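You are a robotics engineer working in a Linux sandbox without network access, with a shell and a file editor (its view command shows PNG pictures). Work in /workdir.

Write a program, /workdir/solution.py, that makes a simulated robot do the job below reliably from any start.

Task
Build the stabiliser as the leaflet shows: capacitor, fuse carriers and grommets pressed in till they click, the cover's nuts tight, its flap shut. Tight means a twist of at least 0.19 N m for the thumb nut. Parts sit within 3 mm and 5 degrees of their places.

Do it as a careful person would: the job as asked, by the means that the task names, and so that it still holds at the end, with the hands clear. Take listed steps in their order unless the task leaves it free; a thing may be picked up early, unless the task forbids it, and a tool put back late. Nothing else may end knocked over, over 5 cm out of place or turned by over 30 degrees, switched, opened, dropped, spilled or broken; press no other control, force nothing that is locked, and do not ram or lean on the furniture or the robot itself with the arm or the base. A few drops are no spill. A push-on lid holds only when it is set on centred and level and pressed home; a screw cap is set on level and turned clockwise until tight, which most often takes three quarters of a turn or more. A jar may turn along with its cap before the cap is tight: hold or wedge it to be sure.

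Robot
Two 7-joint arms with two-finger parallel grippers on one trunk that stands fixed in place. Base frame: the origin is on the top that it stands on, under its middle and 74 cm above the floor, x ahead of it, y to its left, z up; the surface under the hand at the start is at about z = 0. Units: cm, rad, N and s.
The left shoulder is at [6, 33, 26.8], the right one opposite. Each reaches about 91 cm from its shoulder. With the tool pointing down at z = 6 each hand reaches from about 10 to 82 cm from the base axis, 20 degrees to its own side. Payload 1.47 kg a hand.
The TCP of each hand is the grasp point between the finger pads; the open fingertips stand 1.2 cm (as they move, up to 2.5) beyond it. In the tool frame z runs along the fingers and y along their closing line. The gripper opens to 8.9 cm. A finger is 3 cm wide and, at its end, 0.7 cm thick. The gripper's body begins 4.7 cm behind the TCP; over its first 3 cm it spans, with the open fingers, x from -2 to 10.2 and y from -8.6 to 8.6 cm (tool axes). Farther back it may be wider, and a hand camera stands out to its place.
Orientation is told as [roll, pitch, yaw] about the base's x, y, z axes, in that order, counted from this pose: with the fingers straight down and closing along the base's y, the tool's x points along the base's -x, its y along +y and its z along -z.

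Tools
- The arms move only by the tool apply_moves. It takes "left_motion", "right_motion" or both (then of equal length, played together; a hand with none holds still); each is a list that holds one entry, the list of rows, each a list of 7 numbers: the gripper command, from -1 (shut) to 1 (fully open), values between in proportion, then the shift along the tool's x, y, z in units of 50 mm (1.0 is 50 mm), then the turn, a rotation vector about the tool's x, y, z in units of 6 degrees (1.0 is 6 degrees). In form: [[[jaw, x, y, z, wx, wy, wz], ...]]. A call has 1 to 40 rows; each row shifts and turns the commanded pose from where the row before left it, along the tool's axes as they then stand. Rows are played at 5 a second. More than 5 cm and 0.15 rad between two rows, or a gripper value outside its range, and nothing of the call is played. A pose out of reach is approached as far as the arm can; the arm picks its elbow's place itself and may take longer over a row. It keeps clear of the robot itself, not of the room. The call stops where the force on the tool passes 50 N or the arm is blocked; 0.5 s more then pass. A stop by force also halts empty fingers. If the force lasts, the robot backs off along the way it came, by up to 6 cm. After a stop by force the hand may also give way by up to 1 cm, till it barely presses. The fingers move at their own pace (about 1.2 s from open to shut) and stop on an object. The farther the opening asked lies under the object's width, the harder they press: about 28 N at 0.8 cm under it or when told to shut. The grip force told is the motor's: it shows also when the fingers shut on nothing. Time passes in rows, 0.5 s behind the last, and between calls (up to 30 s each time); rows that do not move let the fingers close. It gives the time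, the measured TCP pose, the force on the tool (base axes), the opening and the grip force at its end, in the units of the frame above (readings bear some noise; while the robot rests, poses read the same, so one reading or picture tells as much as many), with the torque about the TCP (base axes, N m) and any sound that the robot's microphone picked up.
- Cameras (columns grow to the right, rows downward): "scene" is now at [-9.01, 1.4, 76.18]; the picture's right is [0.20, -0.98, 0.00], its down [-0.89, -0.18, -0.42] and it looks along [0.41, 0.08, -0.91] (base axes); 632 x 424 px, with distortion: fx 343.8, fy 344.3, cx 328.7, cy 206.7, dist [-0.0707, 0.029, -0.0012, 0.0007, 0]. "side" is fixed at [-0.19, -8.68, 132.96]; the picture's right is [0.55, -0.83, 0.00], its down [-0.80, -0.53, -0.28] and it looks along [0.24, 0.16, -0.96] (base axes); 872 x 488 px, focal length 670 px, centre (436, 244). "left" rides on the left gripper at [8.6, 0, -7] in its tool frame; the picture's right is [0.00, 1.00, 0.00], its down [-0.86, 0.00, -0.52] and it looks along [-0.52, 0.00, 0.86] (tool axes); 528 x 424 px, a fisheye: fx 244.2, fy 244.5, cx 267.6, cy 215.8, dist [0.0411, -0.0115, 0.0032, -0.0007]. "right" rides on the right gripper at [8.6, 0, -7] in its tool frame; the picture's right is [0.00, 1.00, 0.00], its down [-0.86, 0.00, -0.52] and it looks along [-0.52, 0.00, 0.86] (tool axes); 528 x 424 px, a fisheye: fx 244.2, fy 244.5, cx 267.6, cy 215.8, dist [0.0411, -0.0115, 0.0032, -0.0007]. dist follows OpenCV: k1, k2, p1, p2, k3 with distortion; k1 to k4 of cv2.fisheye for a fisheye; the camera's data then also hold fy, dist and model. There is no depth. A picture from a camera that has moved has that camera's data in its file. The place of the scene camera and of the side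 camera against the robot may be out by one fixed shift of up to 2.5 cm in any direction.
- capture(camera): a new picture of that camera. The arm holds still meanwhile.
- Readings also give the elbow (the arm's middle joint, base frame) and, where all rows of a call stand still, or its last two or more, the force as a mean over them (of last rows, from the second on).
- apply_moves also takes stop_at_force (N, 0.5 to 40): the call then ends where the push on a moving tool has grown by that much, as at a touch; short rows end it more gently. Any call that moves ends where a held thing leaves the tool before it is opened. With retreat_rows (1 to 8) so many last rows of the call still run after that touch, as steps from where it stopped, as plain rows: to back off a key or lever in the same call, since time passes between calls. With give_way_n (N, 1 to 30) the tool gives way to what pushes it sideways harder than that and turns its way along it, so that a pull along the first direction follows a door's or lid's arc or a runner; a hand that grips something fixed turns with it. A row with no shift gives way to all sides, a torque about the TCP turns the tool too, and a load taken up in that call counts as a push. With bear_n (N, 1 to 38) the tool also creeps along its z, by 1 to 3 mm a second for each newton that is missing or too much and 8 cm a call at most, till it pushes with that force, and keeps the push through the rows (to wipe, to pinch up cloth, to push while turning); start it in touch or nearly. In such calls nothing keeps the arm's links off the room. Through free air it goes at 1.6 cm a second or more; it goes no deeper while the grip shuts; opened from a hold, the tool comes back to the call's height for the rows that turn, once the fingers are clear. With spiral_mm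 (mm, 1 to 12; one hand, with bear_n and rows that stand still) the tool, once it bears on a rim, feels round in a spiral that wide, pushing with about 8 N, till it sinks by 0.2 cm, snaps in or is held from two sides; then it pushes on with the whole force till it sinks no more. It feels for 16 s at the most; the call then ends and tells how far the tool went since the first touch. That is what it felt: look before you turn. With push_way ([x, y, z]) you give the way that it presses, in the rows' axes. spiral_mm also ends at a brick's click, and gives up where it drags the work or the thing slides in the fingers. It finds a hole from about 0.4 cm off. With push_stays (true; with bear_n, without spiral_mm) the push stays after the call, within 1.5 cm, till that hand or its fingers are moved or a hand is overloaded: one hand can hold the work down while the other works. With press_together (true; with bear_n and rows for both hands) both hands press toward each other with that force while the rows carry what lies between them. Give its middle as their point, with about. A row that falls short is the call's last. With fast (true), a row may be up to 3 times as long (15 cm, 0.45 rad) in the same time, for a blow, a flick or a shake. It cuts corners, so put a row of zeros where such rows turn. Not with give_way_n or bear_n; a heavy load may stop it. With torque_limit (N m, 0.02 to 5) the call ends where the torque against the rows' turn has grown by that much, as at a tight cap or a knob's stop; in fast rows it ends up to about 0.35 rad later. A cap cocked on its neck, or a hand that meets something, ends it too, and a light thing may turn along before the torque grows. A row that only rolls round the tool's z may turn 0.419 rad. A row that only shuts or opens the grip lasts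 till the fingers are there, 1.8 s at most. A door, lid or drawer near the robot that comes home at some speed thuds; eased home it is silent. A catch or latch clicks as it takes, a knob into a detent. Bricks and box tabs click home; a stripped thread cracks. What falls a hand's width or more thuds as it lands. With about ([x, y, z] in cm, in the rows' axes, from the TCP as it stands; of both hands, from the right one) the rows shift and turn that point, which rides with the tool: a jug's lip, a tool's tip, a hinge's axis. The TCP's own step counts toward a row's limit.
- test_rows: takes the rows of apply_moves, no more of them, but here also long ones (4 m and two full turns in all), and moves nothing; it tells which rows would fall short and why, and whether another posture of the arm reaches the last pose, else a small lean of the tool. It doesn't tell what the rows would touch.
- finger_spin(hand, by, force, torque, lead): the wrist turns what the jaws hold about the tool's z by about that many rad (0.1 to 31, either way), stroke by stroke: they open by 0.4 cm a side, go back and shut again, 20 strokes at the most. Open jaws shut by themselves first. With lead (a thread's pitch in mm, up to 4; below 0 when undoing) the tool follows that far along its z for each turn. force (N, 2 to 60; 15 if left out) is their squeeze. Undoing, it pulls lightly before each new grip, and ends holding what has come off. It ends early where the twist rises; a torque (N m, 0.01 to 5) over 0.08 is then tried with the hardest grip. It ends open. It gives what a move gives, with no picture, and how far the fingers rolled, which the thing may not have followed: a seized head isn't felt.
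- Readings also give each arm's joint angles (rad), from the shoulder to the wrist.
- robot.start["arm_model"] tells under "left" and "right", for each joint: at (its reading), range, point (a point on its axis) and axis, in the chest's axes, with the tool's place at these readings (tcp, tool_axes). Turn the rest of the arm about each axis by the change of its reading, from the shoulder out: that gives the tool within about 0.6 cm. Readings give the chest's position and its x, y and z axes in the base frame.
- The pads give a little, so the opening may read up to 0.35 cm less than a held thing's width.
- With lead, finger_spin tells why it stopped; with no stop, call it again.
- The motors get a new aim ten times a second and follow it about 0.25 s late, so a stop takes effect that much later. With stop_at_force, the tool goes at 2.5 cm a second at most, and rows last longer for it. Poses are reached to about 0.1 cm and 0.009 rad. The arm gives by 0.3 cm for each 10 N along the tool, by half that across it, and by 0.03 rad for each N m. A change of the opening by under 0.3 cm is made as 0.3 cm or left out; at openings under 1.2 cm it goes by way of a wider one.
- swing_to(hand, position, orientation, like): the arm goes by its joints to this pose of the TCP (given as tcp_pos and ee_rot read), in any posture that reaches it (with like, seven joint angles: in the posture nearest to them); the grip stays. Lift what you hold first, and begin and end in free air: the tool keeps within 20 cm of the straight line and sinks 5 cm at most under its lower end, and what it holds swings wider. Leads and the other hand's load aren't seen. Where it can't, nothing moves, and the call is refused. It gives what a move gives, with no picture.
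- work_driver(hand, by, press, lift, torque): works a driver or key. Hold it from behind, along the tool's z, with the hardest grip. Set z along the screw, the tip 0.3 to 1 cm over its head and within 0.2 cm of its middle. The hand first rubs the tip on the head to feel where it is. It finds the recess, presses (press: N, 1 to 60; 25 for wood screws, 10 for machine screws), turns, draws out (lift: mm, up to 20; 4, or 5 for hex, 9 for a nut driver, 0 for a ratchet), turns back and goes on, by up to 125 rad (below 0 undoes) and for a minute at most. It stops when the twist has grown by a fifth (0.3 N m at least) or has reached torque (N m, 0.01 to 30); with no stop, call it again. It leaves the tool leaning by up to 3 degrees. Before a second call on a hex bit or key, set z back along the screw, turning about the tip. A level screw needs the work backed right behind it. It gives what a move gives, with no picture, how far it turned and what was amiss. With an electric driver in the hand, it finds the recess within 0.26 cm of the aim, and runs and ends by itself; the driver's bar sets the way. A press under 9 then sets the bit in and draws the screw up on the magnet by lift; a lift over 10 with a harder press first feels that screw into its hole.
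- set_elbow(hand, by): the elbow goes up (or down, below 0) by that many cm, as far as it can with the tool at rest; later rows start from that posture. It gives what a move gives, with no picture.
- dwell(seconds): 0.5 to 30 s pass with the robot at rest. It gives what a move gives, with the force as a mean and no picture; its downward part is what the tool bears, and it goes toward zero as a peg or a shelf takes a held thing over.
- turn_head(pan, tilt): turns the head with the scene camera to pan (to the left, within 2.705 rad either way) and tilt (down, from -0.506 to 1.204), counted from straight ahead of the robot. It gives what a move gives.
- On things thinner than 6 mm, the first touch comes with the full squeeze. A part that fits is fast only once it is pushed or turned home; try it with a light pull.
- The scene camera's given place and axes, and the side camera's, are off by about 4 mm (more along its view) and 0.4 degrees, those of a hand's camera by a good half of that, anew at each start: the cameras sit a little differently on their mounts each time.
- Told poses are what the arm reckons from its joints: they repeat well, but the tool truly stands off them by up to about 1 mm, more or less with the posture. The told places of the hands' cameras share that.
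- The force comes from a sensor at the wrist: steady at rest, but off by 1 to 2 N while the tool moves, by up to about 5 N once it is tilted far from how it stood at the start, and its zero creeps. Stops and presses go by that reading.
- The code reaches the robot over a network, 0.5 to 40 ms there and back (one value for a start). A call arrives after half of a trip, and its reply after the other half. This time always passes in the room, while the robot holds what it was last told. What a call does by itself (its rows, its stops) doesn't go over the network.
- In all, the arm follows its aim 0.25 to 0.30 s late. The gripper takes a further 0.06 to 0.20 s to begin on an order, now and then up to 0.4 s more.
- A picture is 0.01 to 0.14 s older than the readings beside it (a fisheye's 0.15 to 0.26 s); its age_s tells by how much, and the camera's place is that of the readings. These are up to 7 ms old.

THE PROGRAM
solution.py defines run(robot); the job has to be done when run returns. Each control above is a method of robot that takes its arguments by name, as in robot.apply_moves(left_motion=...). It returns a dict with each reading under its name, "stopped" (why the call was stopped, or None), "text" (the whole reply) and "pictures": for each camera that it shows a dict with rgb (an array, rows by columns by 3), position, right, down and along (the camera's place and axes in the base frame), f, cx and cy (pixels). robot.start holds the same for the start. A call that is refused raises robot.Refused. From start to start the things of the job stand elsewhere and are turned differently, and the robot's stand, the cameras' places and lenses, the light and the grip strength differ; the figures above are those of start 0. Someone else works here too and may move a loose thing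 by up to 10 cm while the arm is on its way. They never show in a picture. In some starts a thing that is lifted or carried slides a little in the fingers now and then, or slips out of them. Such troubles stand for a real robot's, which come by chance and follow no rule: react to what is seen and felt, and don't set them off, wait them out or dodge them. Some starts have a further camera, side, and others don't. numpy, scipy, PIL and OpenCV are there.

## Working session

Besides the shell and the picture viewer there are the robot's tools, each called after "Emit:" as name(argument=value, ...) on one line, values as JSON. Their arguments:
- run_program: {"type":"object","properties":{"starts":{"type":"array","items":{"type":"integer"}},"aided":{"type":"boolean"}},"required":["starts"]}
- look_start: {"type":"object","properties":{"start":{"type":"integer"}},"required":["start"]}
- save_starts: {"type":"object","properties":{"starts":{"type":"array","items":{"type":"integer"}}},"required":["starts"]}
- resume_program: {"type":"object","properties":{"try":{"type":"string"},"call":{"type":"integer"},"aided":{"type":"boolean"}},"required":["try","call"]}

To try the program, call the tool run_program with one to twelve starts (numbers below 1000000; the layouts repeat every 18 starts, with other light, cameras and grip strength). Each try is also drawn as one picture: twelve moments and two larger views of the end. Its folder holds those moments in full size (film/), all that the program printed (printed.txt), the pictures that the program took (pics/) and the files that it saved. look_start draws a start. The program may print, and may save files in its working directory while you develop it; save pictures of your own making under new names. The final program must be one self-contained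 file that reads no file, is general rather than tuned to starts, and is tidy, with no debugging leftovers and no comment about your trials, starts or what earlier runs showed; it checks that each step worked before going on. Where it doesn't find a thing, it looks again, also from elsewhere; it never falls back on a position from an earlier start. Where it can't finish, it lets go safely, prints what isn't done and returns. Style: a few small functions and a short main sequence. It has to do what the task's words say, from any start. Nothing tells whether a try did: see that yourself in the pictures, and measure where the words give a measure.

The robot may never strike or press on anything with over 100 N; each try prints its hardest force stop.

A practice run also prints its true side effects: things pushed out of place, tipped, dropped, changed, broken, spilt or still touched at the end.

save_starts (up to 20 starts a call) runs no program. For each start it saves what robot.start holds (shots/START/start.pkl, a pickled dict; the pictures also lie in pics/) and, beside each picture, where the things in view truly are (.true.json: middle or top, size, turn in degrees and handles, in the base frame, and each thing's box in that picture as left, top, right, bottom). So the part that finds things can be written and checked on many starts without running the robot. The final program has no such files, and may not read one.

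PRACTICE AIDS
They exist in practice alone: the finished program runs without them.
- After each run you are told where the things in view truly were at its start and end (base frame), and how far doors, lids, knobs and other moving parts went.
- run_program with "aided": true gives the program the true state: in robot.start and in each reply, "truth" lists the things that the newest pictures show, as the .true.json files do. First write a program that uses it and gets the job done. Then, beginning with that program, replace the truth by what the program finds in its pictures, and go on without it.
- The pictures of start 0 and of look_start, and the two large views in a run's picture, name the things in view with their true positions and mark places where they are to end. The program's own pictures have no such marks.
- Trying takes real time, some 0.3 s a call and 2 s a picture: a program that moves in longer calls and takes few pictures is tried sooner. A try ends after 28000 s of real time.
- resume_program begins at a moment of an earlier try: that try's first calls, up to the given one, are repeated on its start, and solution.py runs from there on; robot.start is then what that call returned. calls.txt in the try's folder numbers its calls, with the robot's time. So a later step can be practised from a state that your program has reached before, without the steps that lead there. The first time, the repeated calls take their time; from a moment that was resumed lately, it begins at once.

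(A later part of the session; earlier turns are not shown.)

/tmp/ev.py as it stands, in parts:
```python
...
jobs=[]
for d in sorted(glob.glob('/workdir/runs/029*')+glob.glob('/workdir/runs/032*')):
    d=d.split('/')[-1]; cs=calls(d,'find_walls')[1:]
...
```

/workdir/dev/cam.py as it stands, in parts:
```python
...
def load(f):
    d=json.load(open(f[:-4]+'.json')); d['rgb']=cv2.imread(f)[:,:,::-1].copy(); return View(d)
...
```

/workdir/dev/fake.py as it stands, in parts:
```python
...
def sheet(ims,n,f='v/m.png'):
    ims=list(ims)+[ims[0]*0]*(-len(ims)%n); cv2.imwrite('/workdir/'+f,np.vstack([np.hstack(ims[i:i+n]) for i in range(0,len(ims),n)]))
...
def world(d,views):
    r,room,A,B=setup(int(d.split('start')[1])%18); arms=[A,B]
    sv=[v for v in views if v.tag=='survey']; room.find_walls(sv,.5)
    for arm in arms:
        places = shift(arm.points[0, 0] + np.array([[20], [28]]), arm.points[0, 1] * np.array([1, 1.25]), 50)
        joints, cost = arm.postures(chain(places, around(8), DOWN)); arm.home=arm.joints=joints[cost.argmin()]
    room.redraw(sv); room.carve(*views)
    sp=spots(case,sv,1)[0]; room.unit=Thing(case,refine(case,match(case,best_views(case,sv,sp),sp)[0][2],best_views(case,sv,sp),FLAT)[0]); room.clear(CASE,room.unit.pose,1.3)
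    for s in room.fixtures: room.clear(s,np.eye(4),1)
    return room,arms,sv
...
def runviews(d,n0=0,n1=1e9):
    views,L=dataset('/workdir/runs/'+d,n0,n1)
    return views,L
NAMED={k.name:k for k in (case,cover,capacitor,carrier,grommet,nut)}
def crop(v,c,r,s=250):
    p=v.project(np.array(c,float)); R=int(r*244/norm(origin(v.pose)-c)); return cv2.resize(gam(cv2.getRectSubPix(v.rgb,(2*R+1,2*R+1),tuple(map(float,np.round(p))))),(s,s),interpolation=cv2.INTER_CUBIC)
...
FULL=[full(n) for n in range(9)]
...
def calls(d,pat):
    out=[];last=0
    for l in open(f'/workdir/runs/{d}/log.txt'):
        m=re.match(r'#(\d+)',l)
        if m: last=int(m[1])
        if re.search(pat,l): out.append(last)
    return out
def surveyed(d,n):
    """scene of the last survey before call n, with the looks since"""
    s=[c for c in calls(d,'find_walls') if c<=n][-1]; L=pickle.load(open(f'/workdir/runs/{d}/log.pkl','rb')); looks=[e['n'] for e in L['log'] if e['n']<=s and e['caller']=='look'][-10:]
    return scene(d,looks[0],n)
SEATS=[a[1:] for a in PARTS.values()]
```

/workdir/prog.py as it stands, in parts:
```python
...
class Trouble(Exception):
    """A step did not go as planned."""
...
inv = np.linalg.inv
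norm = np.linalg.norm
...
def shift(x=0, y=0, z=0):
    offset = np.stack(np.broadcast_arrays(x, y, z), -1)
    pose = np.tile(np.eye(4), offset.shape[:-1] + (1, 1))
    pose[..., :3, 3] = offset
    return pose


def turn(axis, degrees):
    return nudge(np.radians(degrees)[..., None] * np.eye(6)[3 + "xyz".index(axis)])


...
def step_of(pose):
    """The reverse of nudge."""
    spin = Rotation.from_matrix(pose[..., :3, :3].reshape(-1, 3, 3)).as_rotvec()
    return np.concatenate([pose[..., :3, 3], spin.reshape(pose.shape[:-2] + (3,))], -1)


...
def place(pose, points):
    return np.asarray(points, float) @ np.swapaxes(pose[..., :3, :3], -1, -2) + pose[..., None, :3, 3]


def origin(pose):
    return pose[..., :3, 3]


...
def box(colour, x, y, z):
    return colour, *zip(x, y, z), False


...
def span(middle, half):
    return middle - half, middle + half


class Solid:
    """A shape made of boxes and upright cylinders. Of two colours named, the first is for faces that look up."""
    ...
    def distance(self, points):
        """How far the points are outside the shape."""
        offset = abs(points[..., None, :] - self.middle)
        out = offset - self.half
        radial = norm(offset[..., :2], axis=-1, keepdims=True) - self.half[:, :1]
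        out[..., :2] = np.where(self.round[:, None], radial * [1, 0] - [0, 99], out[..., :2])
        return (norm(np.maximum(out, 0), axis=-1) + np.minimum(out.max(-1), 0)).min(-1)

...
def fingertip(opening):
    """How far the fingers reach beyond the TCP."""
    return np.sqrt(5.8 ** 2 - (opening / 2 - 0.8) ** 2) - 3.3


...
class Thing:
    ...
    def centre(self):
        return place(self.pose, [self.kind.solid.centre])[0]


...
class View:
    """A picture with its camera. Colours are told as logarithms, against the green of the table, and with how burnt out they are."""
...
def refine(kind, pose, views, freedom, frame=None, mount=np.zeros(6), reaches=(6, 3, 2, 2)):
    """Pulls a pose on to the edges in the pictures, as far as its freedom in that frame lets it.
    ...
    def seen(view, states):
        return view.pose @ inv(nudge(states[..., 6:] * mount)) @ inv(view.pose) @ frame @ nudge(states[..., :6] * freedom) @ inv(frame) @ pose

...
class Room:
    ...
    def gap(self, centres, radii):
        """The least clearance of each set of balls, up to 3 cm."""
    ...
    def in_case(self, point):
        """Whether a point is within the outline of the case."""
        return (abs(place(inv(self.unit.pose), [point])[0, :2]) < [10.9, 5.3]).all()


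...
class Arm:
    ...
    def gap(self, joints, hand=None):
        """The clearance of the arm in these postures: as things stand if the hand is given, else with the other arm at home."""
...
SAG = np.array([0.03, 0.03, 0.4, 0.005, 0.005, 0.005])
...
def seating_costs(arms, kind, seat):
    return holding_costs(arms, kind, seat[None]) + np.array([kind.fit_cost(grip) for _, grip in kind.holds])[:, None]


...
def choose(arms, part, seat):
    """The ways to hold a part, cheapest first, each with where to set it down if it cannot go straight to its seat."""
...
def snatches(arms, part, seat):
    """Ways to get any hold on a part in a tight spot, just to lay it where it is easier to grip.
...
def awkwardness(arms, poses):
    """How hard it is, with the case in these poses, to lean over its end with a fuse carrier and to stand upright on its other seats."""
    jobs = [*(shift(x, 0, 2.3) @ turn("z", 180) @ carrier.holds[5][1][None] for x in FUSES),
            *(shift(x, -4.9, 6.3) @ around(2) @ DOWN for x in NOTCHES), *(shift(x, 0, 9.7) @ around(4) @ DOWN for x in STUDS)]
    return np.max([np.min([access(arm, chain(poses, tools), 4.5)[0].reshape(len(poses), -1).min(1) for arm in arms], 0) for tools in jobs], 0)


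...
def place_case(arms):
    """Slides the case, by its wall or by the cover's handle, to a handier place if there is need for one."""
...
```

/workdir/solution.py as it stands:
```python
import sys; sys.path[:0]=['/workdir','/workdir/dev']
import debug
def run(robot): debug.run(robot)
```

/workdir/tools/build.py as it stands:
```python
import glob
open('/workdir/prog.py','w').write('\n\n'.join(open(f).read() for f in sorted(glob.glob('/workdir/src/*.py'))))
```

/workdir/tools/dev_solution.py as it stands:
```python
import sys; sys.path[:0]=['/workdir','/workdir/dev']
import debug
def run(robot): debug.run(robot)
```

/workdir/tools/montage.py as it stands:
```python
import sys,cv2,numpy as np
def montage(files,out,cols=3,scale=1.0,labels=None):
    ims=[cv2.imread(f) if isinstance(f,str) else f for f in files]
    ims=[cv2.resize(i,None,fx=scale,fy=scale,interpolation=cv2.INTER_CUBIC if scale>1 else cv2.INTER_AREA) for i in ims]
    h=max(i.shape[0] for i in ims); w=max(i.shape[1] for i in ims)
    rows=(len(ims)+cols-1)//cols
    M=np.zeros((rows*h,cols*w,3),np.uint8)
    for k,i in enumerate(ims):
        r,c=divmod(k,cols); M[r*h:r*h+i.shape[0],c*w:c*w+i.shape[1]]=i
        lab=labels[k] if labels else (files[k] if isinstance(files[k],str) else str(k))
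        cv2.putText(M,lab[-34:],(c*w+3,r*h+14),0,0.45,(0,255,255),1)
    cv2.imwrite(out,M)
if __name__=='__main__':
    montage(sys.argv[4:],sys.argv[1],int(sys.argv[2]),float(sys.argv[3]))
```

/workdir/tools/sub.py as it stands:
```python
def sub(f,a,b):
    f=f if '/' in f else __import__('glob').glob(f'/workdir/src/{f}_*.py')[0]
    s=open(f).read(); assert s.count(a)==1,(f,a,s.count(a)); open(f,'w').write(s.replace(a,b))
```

```bash
cd /workdir && awk '/== STEP press_in fuse carrier/{f=1} f' runs/032_start1015/log.txt | grep -E "choose|refine.*carrier|PROBE|OFFER|TROUBLE|INCASE|refine.*case" | head -44 | cut -c1-215
```

```text
  refine [0.0s] fuse carrier c=[24.66 29.68  0.97] yaw=46.8 up=[-1.  0. -0.] share=0.60 moved=[-0.04 -0.01 -0.  ] [ 0.  -0.   0.8] truth [24.7, 29.6, 1.0] yaw -75.0 tilt 90
  choose [0.8s] 3.4 right w4.6 lean45 cam-0.7 ; 4.3 right w4.6 lean35 cam-0.6 ; 4.6 left w4.6 lean45 cam-0.7 ; 5.2 left w4.6 lean35 cam-0.6 
  refine [0.0s] fuse carrier c=[24.64 29.73  0.97] yaw=12.9 up=[-1.  0.  0.] share=0.64 moved=[-0.01  0.04 -0.  ] [-0.  -0.   0.4] truth [24.7, 29.6, 1.0] yaw -75.0 tilt 90
  refine [0.0s] fuse carrier c=[31.08  0.11 12.84] yaw=-102.3 up=[0.   0.01 1.  ] share=0.46 moved=[ 0.   -0.   -0.14] [-0.1 -0.3 -0. ] truth [31.0, -0.7, 12.7] yaw 79.0 tilt 12
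  refine [0.0s] case c=[31.21  0.36  4.1 ] yaw=-102.5 up=[-0. -0.  1.] share=0.72 moved=[ 0.   -0.12  0.  ] [ 0.  -0.   0.1] truth [31.2, 0.4, 4.1] yaw -102.0 tilt 0
  PROBE feel 6N end [-0.03  0.01  1.71] tilt [ 0.2 -0.1  0.3] F [ 0.7  1.1 -0.5]  
  PROBE feel 8N end [-0.04  0.02  1.28] tilt [-0.3 -0.3  0.1] F [0.6 1.2 0.6] stop 
  PROBE bear b from [-0.04  0.02  1.28] to [-0.07  0.04  1.27] F [0.4 1.  9.1] None
  PROBE bear s from [-0.07  0.04  1.27] to [-0.02  0.06  0.7 ] F [1.2 1.9 0.3] stopped in row 8 (right hand): it sank and bears again, or is held from two sides; the commanded pose is now the measured one
  OFFER 1.28 b1.27 s0.70 +
  PROBE press_down 12N end [-0.06  0.09  0.58] tilt [0.1 0.4 0.4] F [ 0.7  1.  -0.1] stop 
  PROBE press_down 15N end [-0.06  0.09  0.57] tilt [0.1 0.6 0.4] F [0.4 0.4 0.7] stop 
  PROBE press_down 18N end [-0.07  0.09  0.54] tilt [0.  0.9 0.3] F [-0.1 -0.5  0.5] stop 
  PROBE press_down 21N end [-0.09  0.06  0.5 ] tilt [0.1 1.3 0.3] F [-0.4 -1.   0.2] stop 
  PROBE press_down 24N end [-0.1   0.06  0.49] tilt [0.1 1.4 0.1] F [-0.4 -0.6  1.4] stop 
  PROBE press_down 27N end [-0.1   0.06  0.49] tilt [-0.   1.4  0.1] F [-0.7 -2.   2. ] stop 
  refine [0.0s] case c=[31.16  0.44  4.1 ] yaw=-102.7 up=[-0. -0.  1.] share=0.86 moved=[-0.05  0.08  0.  ] [ 0.  -0.  -0.2] truth [31.2, 0.4, 4.1] yaw -102.0 tilt 0
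  PROBE press_down 12N end [ 1.79 -0.07  2.68] tilt [-0.1 44.8  0.2] F [-0.1  0.5  0.8] stop 
  PROBE press_down 17N end [ 1.84 -0.07  2.64] tilt [ 0.1 44.9  0. ] F [-1.5  0.1  1.9] stop 
  PROBE press_down 22N end [1.78 0.04 2.65] tilt [ 0.4 44.6  0.1] F [-0.1 -0.2  3.3] stop 
  PROBE press_down 26N end [1.51 0.09 2.65] tilt [ 0.4 44.5  0.1] F [-0.1  0.   1.1] stop 
  PROBE press_down 31N end [0.92 0.29 2.5 ] tilt [-0.  44.9  0.3] F [-0.1  0.2  0.7] stop 
  PROBE press_down 36N end [-0.27  0.57  1.76] tilt [-1.  46.7  0.4] F [ 3.7 10.9 19.6]  
  refine [0.0s] case c=[31.16  0.43  4.1 ] yaw=-102.7 up=[-0. -0.  1.] share=0.88 moved=[-0.   -0.01  0.  ] [0. 0. 0.] truth [31.2, 0.4, 4.1] yaw -102.0 tilt 0
  PROBE press_down 12N end [ 1.86 -0.14  2.77] tilt [-0.  45.   0.3] F [-0.1  0.6  1.3] stop 
  PROBE press_down 17N end [ 1.84 -0.14  2.77] tilt [-0.  44.9  0.3] F [-0.2  0.2  0.7] stop 
  PROBE press_down 22N end [ 1.48 -0.12  2.78] tilt [-0.  45.2  0.3] F [-0.1  0.4  0.5] stop 
  PROBE press_down 26N end [0.45 0.25 2.73] tilt [-0.9 46.3  0.6] F [-0.9  0.9  2.7] stop 
  PROBE press_down 31N end [0.25 0.41 1.74] tilt [-0.7 46.1  0.6] F [-1.1 -0.7  3.4] stop 
  PROBE press_down 36N end [-0.03  0.52  1.72] tilt [-0.7 45.7  0.6] F [-0.8 -0.7  3.1] stop 
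  TROUBLE Trouble the fuse carrier does not snap in < ['press_in', 'attempt', 'attempt']
  refine [0.1s] case c=[31.19  0.49  4.1 ] yaw=-102.6 up=[-0. -0.  1.] share=0.75 moved=[ 0.01  0.01 -0.  ] [0.  0.  0.5] truth [31.2, 0.4, 4.1] yaw -102.0 tilt 0
  refine [0.1s] case c=[26.3  -7.69  4.1 ] yaw=-127.6 up=[ 0. -0.  1.] share=0.08 moved=[-0.32 -0.21 -0.  ] [ 0.   0.  -1.3] truth [31.2, 0.4, 4.1] yaw -102.0 tilt 0
  refine [0.1s] case c=[44.97  8.04  4.1 ] yaw=-162.9 up=[0. 0. 1.] share=0.12 moved=[-0.05 -0.34 -0.  ] [-0.   0.  -0.7] truth [31.2, 0.4, 4.1] yaw -102.0 tilt 0
  refine [0.1s] case c=[31.19  0.49  4.1 ] yaw=-102.6 up=[-0. -0.  1.] share=0.75 moved=[ 0.03  0.06 -0.  ] [0.  0.  0.1] truth [31.2, 0.4, 4.1] yaw -102.0 tilt 0
  refine [0.1s] case c=[31.16  0.49  4.1 ] yaw=-102.6 up=[-0. -0.  1.] share=0.78 moved=[-0.03 -0.01  0.  ] [0. 0. 0.] truth [31.2, 0.4, 4.1] yaw -102.0 tilt 0
  search_case [2.0s] INCASE [31.94  2.29  4.51] local [-1.93  0.36  4.51] truth [32.0, 2.2, 4.4] yaw 180.0 tilt 90
  TROUBLE NoWay no arm can get there < ['first_of', 'approach', 'pick']
  refine [0.0s] fuse carrier c=[17.01  7.86  0.97] yaw=4.5 up=[-1. -0. -0.] share=0.72 moved=[-0.01 -0.04 -0.  ] [ 0.  -0.  -0.2] truth [17.0, 7.8, 1.0] yaw 153.0 tilt 90
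  choose [4.1s] 6.9 right w4.6 lean90 cam1.0 [16.24  6.44  0.97]; 7.0 right w3.47 lean90 cam-0.0 [16.24  6.44  0.97]; 7.3 right w4.6 lean90 cam-1.0 [16.44  9.64  0.97]; 8.1 right w4.6 lean70 cam0.9 [16.24  6.44  0.9
  refine [0.0s] fuse carrier c=[16.99  7.88  0.97] yaw=-20.1 up=[-1. -0. -0.] share=0.66 moved=[-0.02  0.02 -0.  ] [-0.  -0.  -0.4] truth [17.0, 7.8, 1.0] yaw 153.0 tilt 90
  refine [0.0s] fuse carrier c=[16.96  8.13  0.97] yaw=137.0 up=[-1. -0. -0.] share=0.65 moved=[ 0.    0.03 -0.  ] [0. 0. 1.] truth [17.0, 8.1, 1.0] yaw -71.0 tilt 90
  choose [0.7s] 3.6 right w4.6 lean45 cam-0.7 ; 4.6 left w4.6 lean45 cam-0.7 ; 5.3 right w4.6 lean35 cam-0.6 ; 5.4 left w4.6 lean35 cam-0.6 
  refine [0.0s] fuse carrier c=[16.95  8.16  0.97] yaw=140.1 up=[-1. -0. -0.] share=0.63 moved=[-0.01  0.03  0.  ] [0.  0.  0.1] truth [17.0, 8.1, 1.0] yaw -71.0 tilt 90
```

```bash
cd /workdir && grep -E "^#(13[6-9]|14[0-6]) " runs/032_start1013/log.txt | cut -c1-200 | grep -v -E "dwell|capture"; tools/py - <<'E'
from fake import *
d='032_start1013'
views,L=runviews(d,130,150)
v=[v for v in views if v.caller=='pick'][0]
print([t for t in v.truth if 'carrier' in t['name']][0])
ims=[crop(w,[24.3,18.8,1],7,300) for w in views[:3]]
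views,L=runviews(d,236,252)
ims+=[crop(w,[35.3,-2,1],6,300) for w in views[:3]]
sheet(ims,3)
E
```

```text
#137 swing r t=228.5 p=[25.21, 19.34, 11.45] F=[0.1, -0.2, -0.2] w=3.72 dq=0.06 q=[ 1.16  0.41  0.06  1.84 -0.03  0.89 -2.43]   
#140 swing r t=236.4 p=[23.84, 18.74, 9.58] F=[0.1, -0.3, -0.1] w=3.72 dq=0.01 q=[ 1.23  0.41  0.01  1.9  -0.    0.83 -1.97]   
#143 apply r t=239.2 p=[23.83, 18.77, 7.58] F=[0.1, 0.0, 0.0] w=5.64    
#144 apply r t=241.6 p=[23.82, 18.86, 4.14] F=[0.2, -0.1, 0.8] w=5.64  {'stop_at_force': 8} STOP stopped in row 9 (right hand): the force on the tool changed by as muc 
#145 apply r t=244.3 p=[23.83, 18.76, 16.05] F=[0.1, 0.0, -0.2] w=5.64    
#146 swing r t=246.5 p=[34.03, -33.04, 50.03] F=[0.2, 0.2, -0.2] w=5.64 dq=0.03 q=[ 0.03 -0.48 -0.02  1.69 -0.01  1.93 -2.34]   
{'name': 'fuse carrier', 'centre': [35.9, -0.8, 1.0], 'size': [2.0, 4.6, 3.5], 'yaw': -105.0, 'tilt': 90, 'foot_top_z': [0.0, 2.0]}
```

View /workdir/v/m.png

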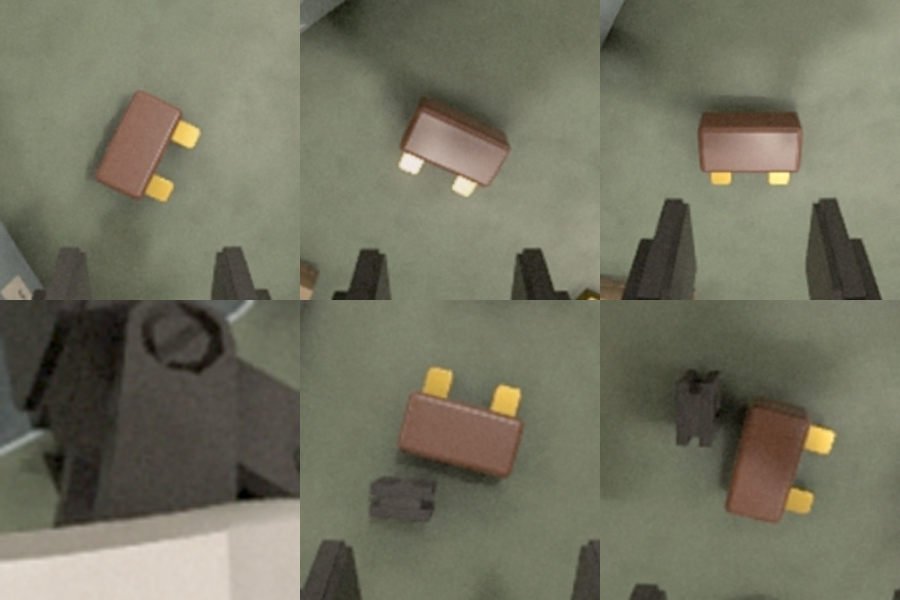

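```bash
cd /workdir && tools/py - <<'E'
from fake import *
L=pickle.load(open('runs/032_start1013/log.pkl','rb'))['log']
for e in L:
    if 130<e['n']<160: print(e['n'],[(t['centre'],t['yaw']) for t in e['truth'] if 'carrier' in t['name']])
E
cat > /tmp/held.py <<'E'
from fake import *
data=[]
for d in sorted(glob.glob('/workdir/runs/02[4789]*')+glob.glob('/workdir/runs/032*')):
    if not glob.glob(d+'/log.pkl'): continue
    L=pickle.load(open(d+'/log.pkl','rb'))['log']
    files=[f for f in sorted(glob.glob(d+'/pics/*.png'),key=lambda f:int(f.split('/')[-1].split('_')[0])) if f.endswith(('left.png','right.png')) and '/000_' not in f]
    for e,f in zip(L,files[max(len(files)-len(L),0):]):
        if e['caller']!='check_hold': continue
        kind=NAMED[e['held'][0]]; pose=e['tool']@e['held'][1]; c=Thing(kind,pose).centre
        ts=[t for t in e['truth'] if kind.name.split()[-1] in t['name']]
        if not ts: continue
        t=min(ts,key=lambda t:norm(np.array(t['centre'])-c))
        data.append(dict(e=e,f=f,kind=kind.name,t=t,c=c,run=d.split('/')[-1]))
pickle.dump(data,open('/tmp/held.pkl','wb'))
for name in NAMED:
    D=[x for x in data if x['kind']==name]
    if not D: continue
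    err=np.array([np.array(x['t']['centre'])-x['c'] for x in D]); med=np.median(err,0)
    print(name,len(D),'median err',med.round(2))
    for x,er in zip(D,err):
        tilt=min(x['t']['tilt'],180-x['t']['tilt'])
        if norm(er[:2])>.3 or abs(er[2]-med[2])>.3 or tilt>3: print('   ',x['run'],x['e']['n'],(er-med*[0,0,1]).round(2),x['t']['tilt'],'lean',round(np.degrees(np.arccos(-x['e']['tool'][2,2]))))
E
tools/py /tmp/held.py
```

```text
136 [([35.9, -0.8, 1.0], -105.0), ([24.3, 18.8, 1.0], 4.0)]
139 [([35.9, -0.8, 1.0], -105.0), ([24.3, 18.8, 1.0], 4.0)]
142 [([35.9, -0.8, 1.0], -105.0), ([24.3, 18.8, 1.0], 4.0)]
149 [([35.9, -0.8, 1.0], -105.0), ([27.2, 13.8, 1.0], -176.0)]
152 [([35.9, -0.8, 1.0], -105.0), ([27.2, 13.8, 1.0], -176.0)]
155 [([35.9, -0.8, 1.0], -105.0), ([27.2, 13.8, 1.0], -176.0)]
158 [([35.9, -0.8, 1.0], -105.0), ([27.2, 13.8, 1.0], -176.0)]
cover 46 median err [-0.3   0.01 -1.51]
    024_start36 327 [-0.58  0.24  0.1 ] 0 lean 0
    024_start36 335 [-0.56  0.2   0.12] 1 lean 0
    024_start36 343 [-0.49  0.25  0.13] 1 lean 0
    024_start39 620 [-0.66  0.   -0.08] 0 lean 20
    024_start44 295 [-0.54 -0.18  0.02] 0 lean 0
    024_start45 828 [-0.7   0.2   0.04] 1 lean 0
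    024_start46 521 [0.62 0.04 0.  ] 0 lean 20
    024_start47 373 [ 0.66  0.22 -0.11] 1 lean 20
    024_start50 572 [ 0.58 -0.4   0.  ] 0 lean 0
    024_start52 626 [-0.14 -0.7   0.  ] 0 lean 20
    024_start53 307 [-0.73 -0.07  0.04] 1 lean 0
    027_start37 258 [ 0.6  -0.33 -0.01] 0 lean 0
    027_start38 199 [0.39 0.66 0.37] 1 lean 0
    027_start40 247 [ 0.01 -0.63  0.08] 0 lean 0
    027_start41 649 [ 0.24  0.66 -0.17] 0 lean 20
    027_start42 473 [-0.64 -0.43  0.01] 1 lean 0
    027_start43 239 [-0.65  0.03 -0.01] 0 lean 0
    027_start49 293 [0.55 0.51 0.01] 0 lean 0
    027_start51 290 [-0.73 -0.04 -0.3 ] 1 lean 0
    027_start51 300 [-0.72 -0.09 -0.7 ] 2 lean 0
    028_start54 356 [-0.58  0.31 -0.09] 1 lean 0
    028_start57 307 [-0.59  0.24 -0.09] 1 lean 0
    028_start62 363 [-0.12 -0.68  0.01] 0 lean 0
    028_start64 420 [ 0.73 -0.04  0.02] 1 lean 20
    028_start65 263 [ 0.69  0.14 -0.02] 0 lean 20
    028_start68 527 [-0.25 -0.61 -0.04] 0 lean 0
    028_start70 297 [-0.36 -0.53 -0.04] 1 lean 20
    028_start71 385 [-0.72 -0.04 -0.03] 1 lean 0
    029_start55 246 [ 0.67 -0.31 -0.59] 3 lean 0
    029_start56 202 [ 0.37  0.63 -0.  ] 0 lean 0
    029_start58 254 [ 0.14 -0.61  0.  ] 0 lean 0
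    029_start59 440 [ 0.42  0.45 -0.  ] 0 lean 0
    029_start60 304 [-0.72 -0.42  0.1 ] 0 lean 20
    029_start61 446 [-0.7   0.08 -0.11] 2 lean 0
    029_start63 369 [-0.6   0.23 -0.49] 0 lean 0
    029_start66 254 [-0.54  0.07  0.11] 1 lean 0
    029_start67 292 [0.64 0.22 0.01] 0 lean 20
    032_start1000 561 [ 0.59  0.08 -0.08] 1 lean 20
    032_start1006 291 [-0.57 -0.79 -0.59] 2 lean 20
    032_start1009 256 [ 0.68 -0.41 -0.01] 0 lean 0
    032_start1010 255 [0.37 0.68 0.02] 0 lean 0
    032_start1011 268 [-0.62 -0.04  0.  ] 0 lean 20
    032_start1012 247 [ 0.06 -0.63 -0.41] 0 lean 20
    032_start1013 489 [ 0.29  0.65 -0.04] 0 lean 0
    032_start1014 299 [-0.52 -0.39  0.11] 0 lean 20
    032_start1015 472 [-0.62  0.04  0.11] 0 lean 0
capacitor 48 median err [ 0.   -0.02  0.  ]
    028_start63 130 [-0.07 -0.07 -0.44] 0 lean 20
    028_start68 182 [ 0.14 -0.04  0.05] 5 lean 0
fuse carrier 91 median err [ 0.    0.01 -0.  ]
    024_start52 405 [ 0.23  0.   -0.25] 4 lean 35
    027_start42 198 [ 0.17 -0.39 -0.22] 6 lean 35
    029_start55 148 [0.22 0.25 0.07] 5 lean 35
    029_start61 104 [ 0.01 -0.12 -0.04] 4 lean 45
    029_start63 121 [ 10.84   8.82 -11.18] 180 lean 35
    029_start67 167 [-0.03  0.19 -0.21] 4 lean 35
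    032_start1010 128 [-0.03 -0.05  0.29] 4 lean 35
    032_start1015 103 [-0.08 -0.81 -0.27] 12 lean 45
grommet 109 median err [0.   0.02 0.01]
    024_start36 300 [-0.06 -0.02 -0.35] 0 lean 0
    024_start39 347 [-0.    0.48  0.48] 0 lean 0
    024_start39 357 [-0.05  0.46  0.36] 1 lean 1
    024_start39 437 [-0.07  0.49  0.57] 0 lean 0
    024_start39 447 [-0.05  0.54  0.63] 0 lean 1
    024_start39 540 [-0.03  0.   -0.32] 0 lean 0
    024_start46 300 [-0.02  0.56  0.65] 1 lean 0
    024_start46 310 [0.08 0.54 0.67] 0 lean 0
    024_start46 391 [ 0.01 -0.34  0.27] 0 lean 0
    024_start47 239 [-0.13  0.54  0.61] 1 lean 0
    024_start47 249 [-0.16  0.61  0.61] 1 lean 0
    024_start50 217 [0.41 0.09 0.4 ] 1 lean 0
    024_start50 227 [0.37 0.05 0.45] 1 lean 1
    024_start52 520 [ 0.39 -0.07  0.34] 0 lean 0
    024_start52 530 [ 0.41 -0.11  0.37] 0 lean 0
thumb nut 86 median err [0.02 0.01 0.  ]
```

```bash
cd /workdir && cat > /tmp/held2.py <<'E'
from fake import *
data=pickle.load(open('/tmp/held.pkl','rb')); out=[]
for x in data:
    if x['run'][:3]=='024' and x['kind']=='grommet': continue
    e,f=x['e'],x['f']; kind=NAMED[x['kind']]
    p=json.load(open(f[:-4]+'.json')); p['rgb']=cv2.imread(f)[:,:,::-1].copy()
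    v=View(p,e['tool'],e['opening']); v.pose=e['pose']
    pose=e['tool']@e['held'][1]
    s1=refine(kind,pose,[v],SAG,reaches=(9,6,3,2))[1]
    frame=e['tool']@shift(z=fingertip(e['opening'])-.8)
    fits=[refine(kind,frame@turn('y',a)@inv(frame)@pose,[v],np.array([.3,.02,.3,.003,.15,.003]),frame,reaches=(9,6,3,2)) for a in (0,-12,12)]
    q,s2,_=max(fits,key=lambda f:f[1]); d=step_of(inv(frame)@q@inv(pose)@frame)
    out.append((x['kind'],x['run'],e['n'],s1,s2,np.degrees(d[4]),x['t']['tilt'],norm((np.array(x['t']['centre'])-x['c'])[:2]),norm((np.array(x['t']['centre'])-Thing(kind,q).centre)[:2])))
for name in NAMED:
    D=[o for o in out if o[0]==name]
    if not D: continue
    print(name,'share pct',np.percentile([o[3] for o in D],[0,5,25,50]).round(2),'gain pct',np.percentile([o[4]-o[3] for o in D],[50,90,100]).round(2))
    for o in sorted(D,key=lambda o:o[3]-o[4])[:7 if name=='fuse carrier' else 3]: print('   %s %d sag %.2f free %.2f angle %.0f truetilt %d err %.2f -> %.2f'%o[1:])
E
tools/py /tmp/held2.py
```

```text
cover share pct [0.18 0.23 0.28 0.71] gain pct [0.02 0.17 0.51]
   029_start56 202 sag 0.32 free 0.83 angle -0 truetilt 0 err 0.73 -> 0.72
   027_start49 293 sag 0.46 free 0.83 angle -0 truetilt 0 err 0.75 -> 0.70
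   028_start62 363 sag 0.25 free 0.49 angle 2 truetilt 0 err 0.69 -> 0.49
capacitor share pct [0.27 0.37 0.47 0.54] gain pct [0.08 0.17 0.28]
   027_start48 76 sag 0.42 free 0.70 angle -6 truetilt 0 err 0.05 -> 0.49
   028_start68 182 sag 0.40 free 0.67 angle -13 truetilt 5 err 0.15 -> 0.21
   028_start62 121 sag 0.45 free 0.66 angle -6 truetilt 0 err 0.01 -> 0.54
fuse carrier share pct [0.41 0.53 0.71 0.78] gain pct [0.03 0.16 0.39]
   028_start62 241 sag 0.45 free 0.84 angle 4 truetilt 0 err 0.09 -> 0.13
   032_start1015 103 sag 0.41 free 0.74 angle -10 truetilt 12 err 0.82 -> 0.23
   029_start61 104 sag 0.53 free 0.83 angle -2 truetilt 4 err 0.12 -> 0.39
   027_start42 198 sag 0.45 free 0.76 angle -4 truetilt 6 err 0.42 -> 0.20
   029_start55 148 sag 0.55 free 0.81 angle -3 truetilt 5 err 0.33 -> 0.16
   028_start62 275 sag 0.55 free 0.77 angle 4 truetilt 1 err 0.06 -> 0.09
   032_start1015 289 sag 0.67 free 0.87 angle -1 truetilt 2 err 0.17 -> 0.19
grommet share pct [0.25 0.32 0.4  0.49] gain pct [0.05 0.12 0.18]
   032_start1013 435 sag 0.29 free 0.47 angle -21 truetilt 0 err 0.12 -> 0.11
   032_start1010 155 sag 0.35 free 0.52 angle -9 truetilt 0 err 0.05 -> 0.21
   029_start58 229 sag 0.45 free 0.61 angle 5 truetilt 0 err 0.01 -> 0.02
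thumb nut share pct [0.42 0.62 0.71 0.76] gain pct [0.05 0.11 0.45]
   027_start38 255 sag 0.42 free 0.87 angle 0 truetilt 0 err 0.25 -> 0.28
   032_start1014 682 sag 0.69 free 0.83 angle 3 truetilt 1 err 0.06 -> 0.17
   029_start61 535 sag 0.67 free 0.80 angle 3 truetilt 0 err 0.07 -> 0.13
```

```bash
cd /workdir && PYTHONPATH=tools python - <<'E'
from sub import sub
sub('h','''        held.pose = inv(arm.pose) @ shift(z=seen[2, 3] - pose[2, 3]) @ pose
''','''        held.pose = inv(arm.pose) @ shift(z=seen[2, 3] - pose[2, 3]) @ pose
    elif share < 0.5 and held.kind is carrier and arm.room.setbacks < 2:
        raise Trouble("the fuse carrier sits askew in the fingers")
''')
E
cat > /tmp/fuzzcase.py <<'E'
import sys,time
from fake import *
import prog as P
part=int(sys.argv[1]); rng=np.random.default_rng(part+int(sys.argv[2]))
runs=[d.split('/')[-1] for d in sorted(glob.glob('/workdir/runs/029*')+glob.glob('/workdir/runs/032*'))][part::2]
class Done(Exception): pass
def fo(plans):
    ok=[p for p in plans if np.isfinite(p[0])]
    raise Done(min(ok,key=lambda p:p[0]) if ok else None)
P.first_of=fo
for d in runs:
    room,arms,vs=surveyed(d,calls(d,'find_walls')[1]); unit=room.unit
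    balls=Solid(box("any", span(0, 11), span(0, 5.3), (0.5, 2.5))).balls()
    for k in range(5):
        room.unit=None
        for _ in range(3000):
            pose=shift(rng.uniform(5,38),rng.uniform(-20,20))@turn('z',rng.uniform(-180,180))
            if room.gap(place(pose,balls[:,:3]),balls[:,3])>.45: break
        room.unit=unit; unit.pose=pose; t=time.time()
        room.unit=None; aw=awkwardness(arms,pose[None])[0]; room.unit=unit
        msg=''
        try: P.place_case(arms); msg='stay'
        except Done as e:
            p=e.args[0]
            if p is None: msg='NOGRIP'
            else: unit.pose=p[4][-1]@inv(p[4][0])@pose; msg=f'move {p[0]:.1f} to {origin(unit.pose)[:2].round()}'
        s=[seating_costs(arms,kind,unit.pose@seat).min() for kind,seat in SEATS[:5]]
        print(d[-4:],origin(pose)[:2].round(),round(np.degrees(np.arctan2(pose[1,0],pose[0,0]))),f'aw {aw:.1f}',msg,np.round(s,1),'BAD' if np.isinf(max(s)) else '',flush=True)
E
python tools/build.py; (export PYTHONPATH=/workdir:/workdir/dev:$PYTHONPATH OMP_NUM_THREADS=1 OPENBLAS_NUM_THREADS=1; time (python /tmp/fuzzcase.py 0 0 > /tmp/fc0.txt & python /tmp/fuzzcase.py 1 0 > /tmp/fc1.txt; wait)); cat /tmp/fc?.txt | wc -l; cat /tmp/fc?.txt | grep -c move; cat /tmp/fc?.txt | grep -E "BAD|NOGRIP|inf.*stay"
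```

```text
90
65
rt55 [ 16. -14.] -18 aw inf stay [1.2 1.1 1.2 1.2 0.6] 
1014 [17. 17.] 91 aw inf stay [inf 0.6 0.3 0.3 0.5] BAD
1014 [11. 11.] -82 aw inf NOGRIP [1.9 2.  1.4 2.2 inf] BAD
real	8m11.464s
user	13m40.881s
sys	1m5.162s
```

```bash
cd /workdir && cat > /tmp/fuzzpart.py <<'E'
import sys,time
from fake import *
import prog as P
part=int(sys.argv[1]); rng=np.random.default_rng(part+int(sys.argv[2]))
runs=[d.split('/')[-1] for d in sorted(glob.glob('/workdir/runs/029*')+glob.glob('/workdir/runs/032*'))][part::2]
for d in runs:
    n=[c for c in calls(d,'find_walls') if c<=calls(d,'choose')[0]][-1]
    room,arms,vs=surveyed(d,n); room.unit.pose=[e['unit'] for e in pickle.load(open(f'/workdir/runs/{d}/log.pkl','rb'))['log'] if e['caller']=='pick'][0]
    for kind,rest,s in [(capacitor,0,0),(carrier,1,1),(carrier,1,2),(grommet,0,3),(grommet,0,4),(nut,0,6),(nut,0,7)]*1:
        room.unit.kind=FULL[s]; balls=kind.solid.balls()
        for _ in range(3000):
            xy=(rng.uniform(0,30),rng.uniform(-45,45)) if rng.random()<.7 else (rng.uniform(0,60),rng.uniform(-62,45))
            pose=shift(*xy)@turn('z',rng.uniform(-180,180))@kind.rests[rest]
            pts=place(shift(z=3)@pose,balls[:,:3]); low=place(pose,balls[:,:3]); 
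            g=min(room.gap(pts,balls[:,3]),(room.tree.query(low)[0]-balls[:,3]).min())
            if .7<g and not room.in_case(origin(pose)) and all((f.distance(low)-balls[:,3]).min()>1 for f in room.fixtures): break
        thing=Thing(kind,pose); seat=room.unit.pose@SEATS[s][1]; t=time.time()
        w=choose(arms,thing,seat); msg=f'{w[0][0]:.1f}' if w else 'none'
        if not w:
            w=snatches(arms,thing,seat); msg+=f' snatch {w[0][0]:.1f}'
        print(d[-4:],kind.name,thing.centre[:2].round(1),f'gap {g:.1f}',msg,flush=True)
E
(export PYTHONPATH=/workdir:/workdir/dev:$PYTHONPATH OMP_NUM_THREADS=1 OPENBLAS_NUM_THREADS=1; time (timeout 560 python /tmp/fuzzpart.py 0 0 > /tmp/fp0.txt & timeout 560 python /tmp/fuzzpart.py 1 0 > /tmp/fp1.txt; wait)); cat /tmp/fp?.txt | wc -l; cat /tmp/fp?.txt | grep none
```

```text
116
rt55 thumb nut [19.5 17. ] gap 1.1 none snatch inf
rt67 fuse carrier [ 2.7 43.4] gap 3.0 none snatch 8.3
1006 fuse carrier [ 0. 22.] gap 3.0 none snatch 8.4
1006 grommet [25.4 42.8] gap 0.8 none snatch 6.7
1012 fuse carrier [ 20.9 -32.7] gap 3.0 none snatch 5.6
1014 fuse carrier [17.6 41.3] gap 3.0 none snatch 7.2
rt66 fuse carrier [ 25.4 -33.8] gap 0.7 none snatch inf
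1000 grommet [25.4 39.5] gap 0.9 none snatch 3.8
1011 grommet [ 18.8 -27.3] gap 1.1 none snatch 5.6
1013 grommet [57.7  7.1] gap 3.0 none snatch inf
real	9m20.036s
user	16m47.:00s
sys	1m24.883s
```

```bash
cd /workdir && python tools/build.py && cp tools/dev_solution.py solution.py
```

```text
(no output)
```

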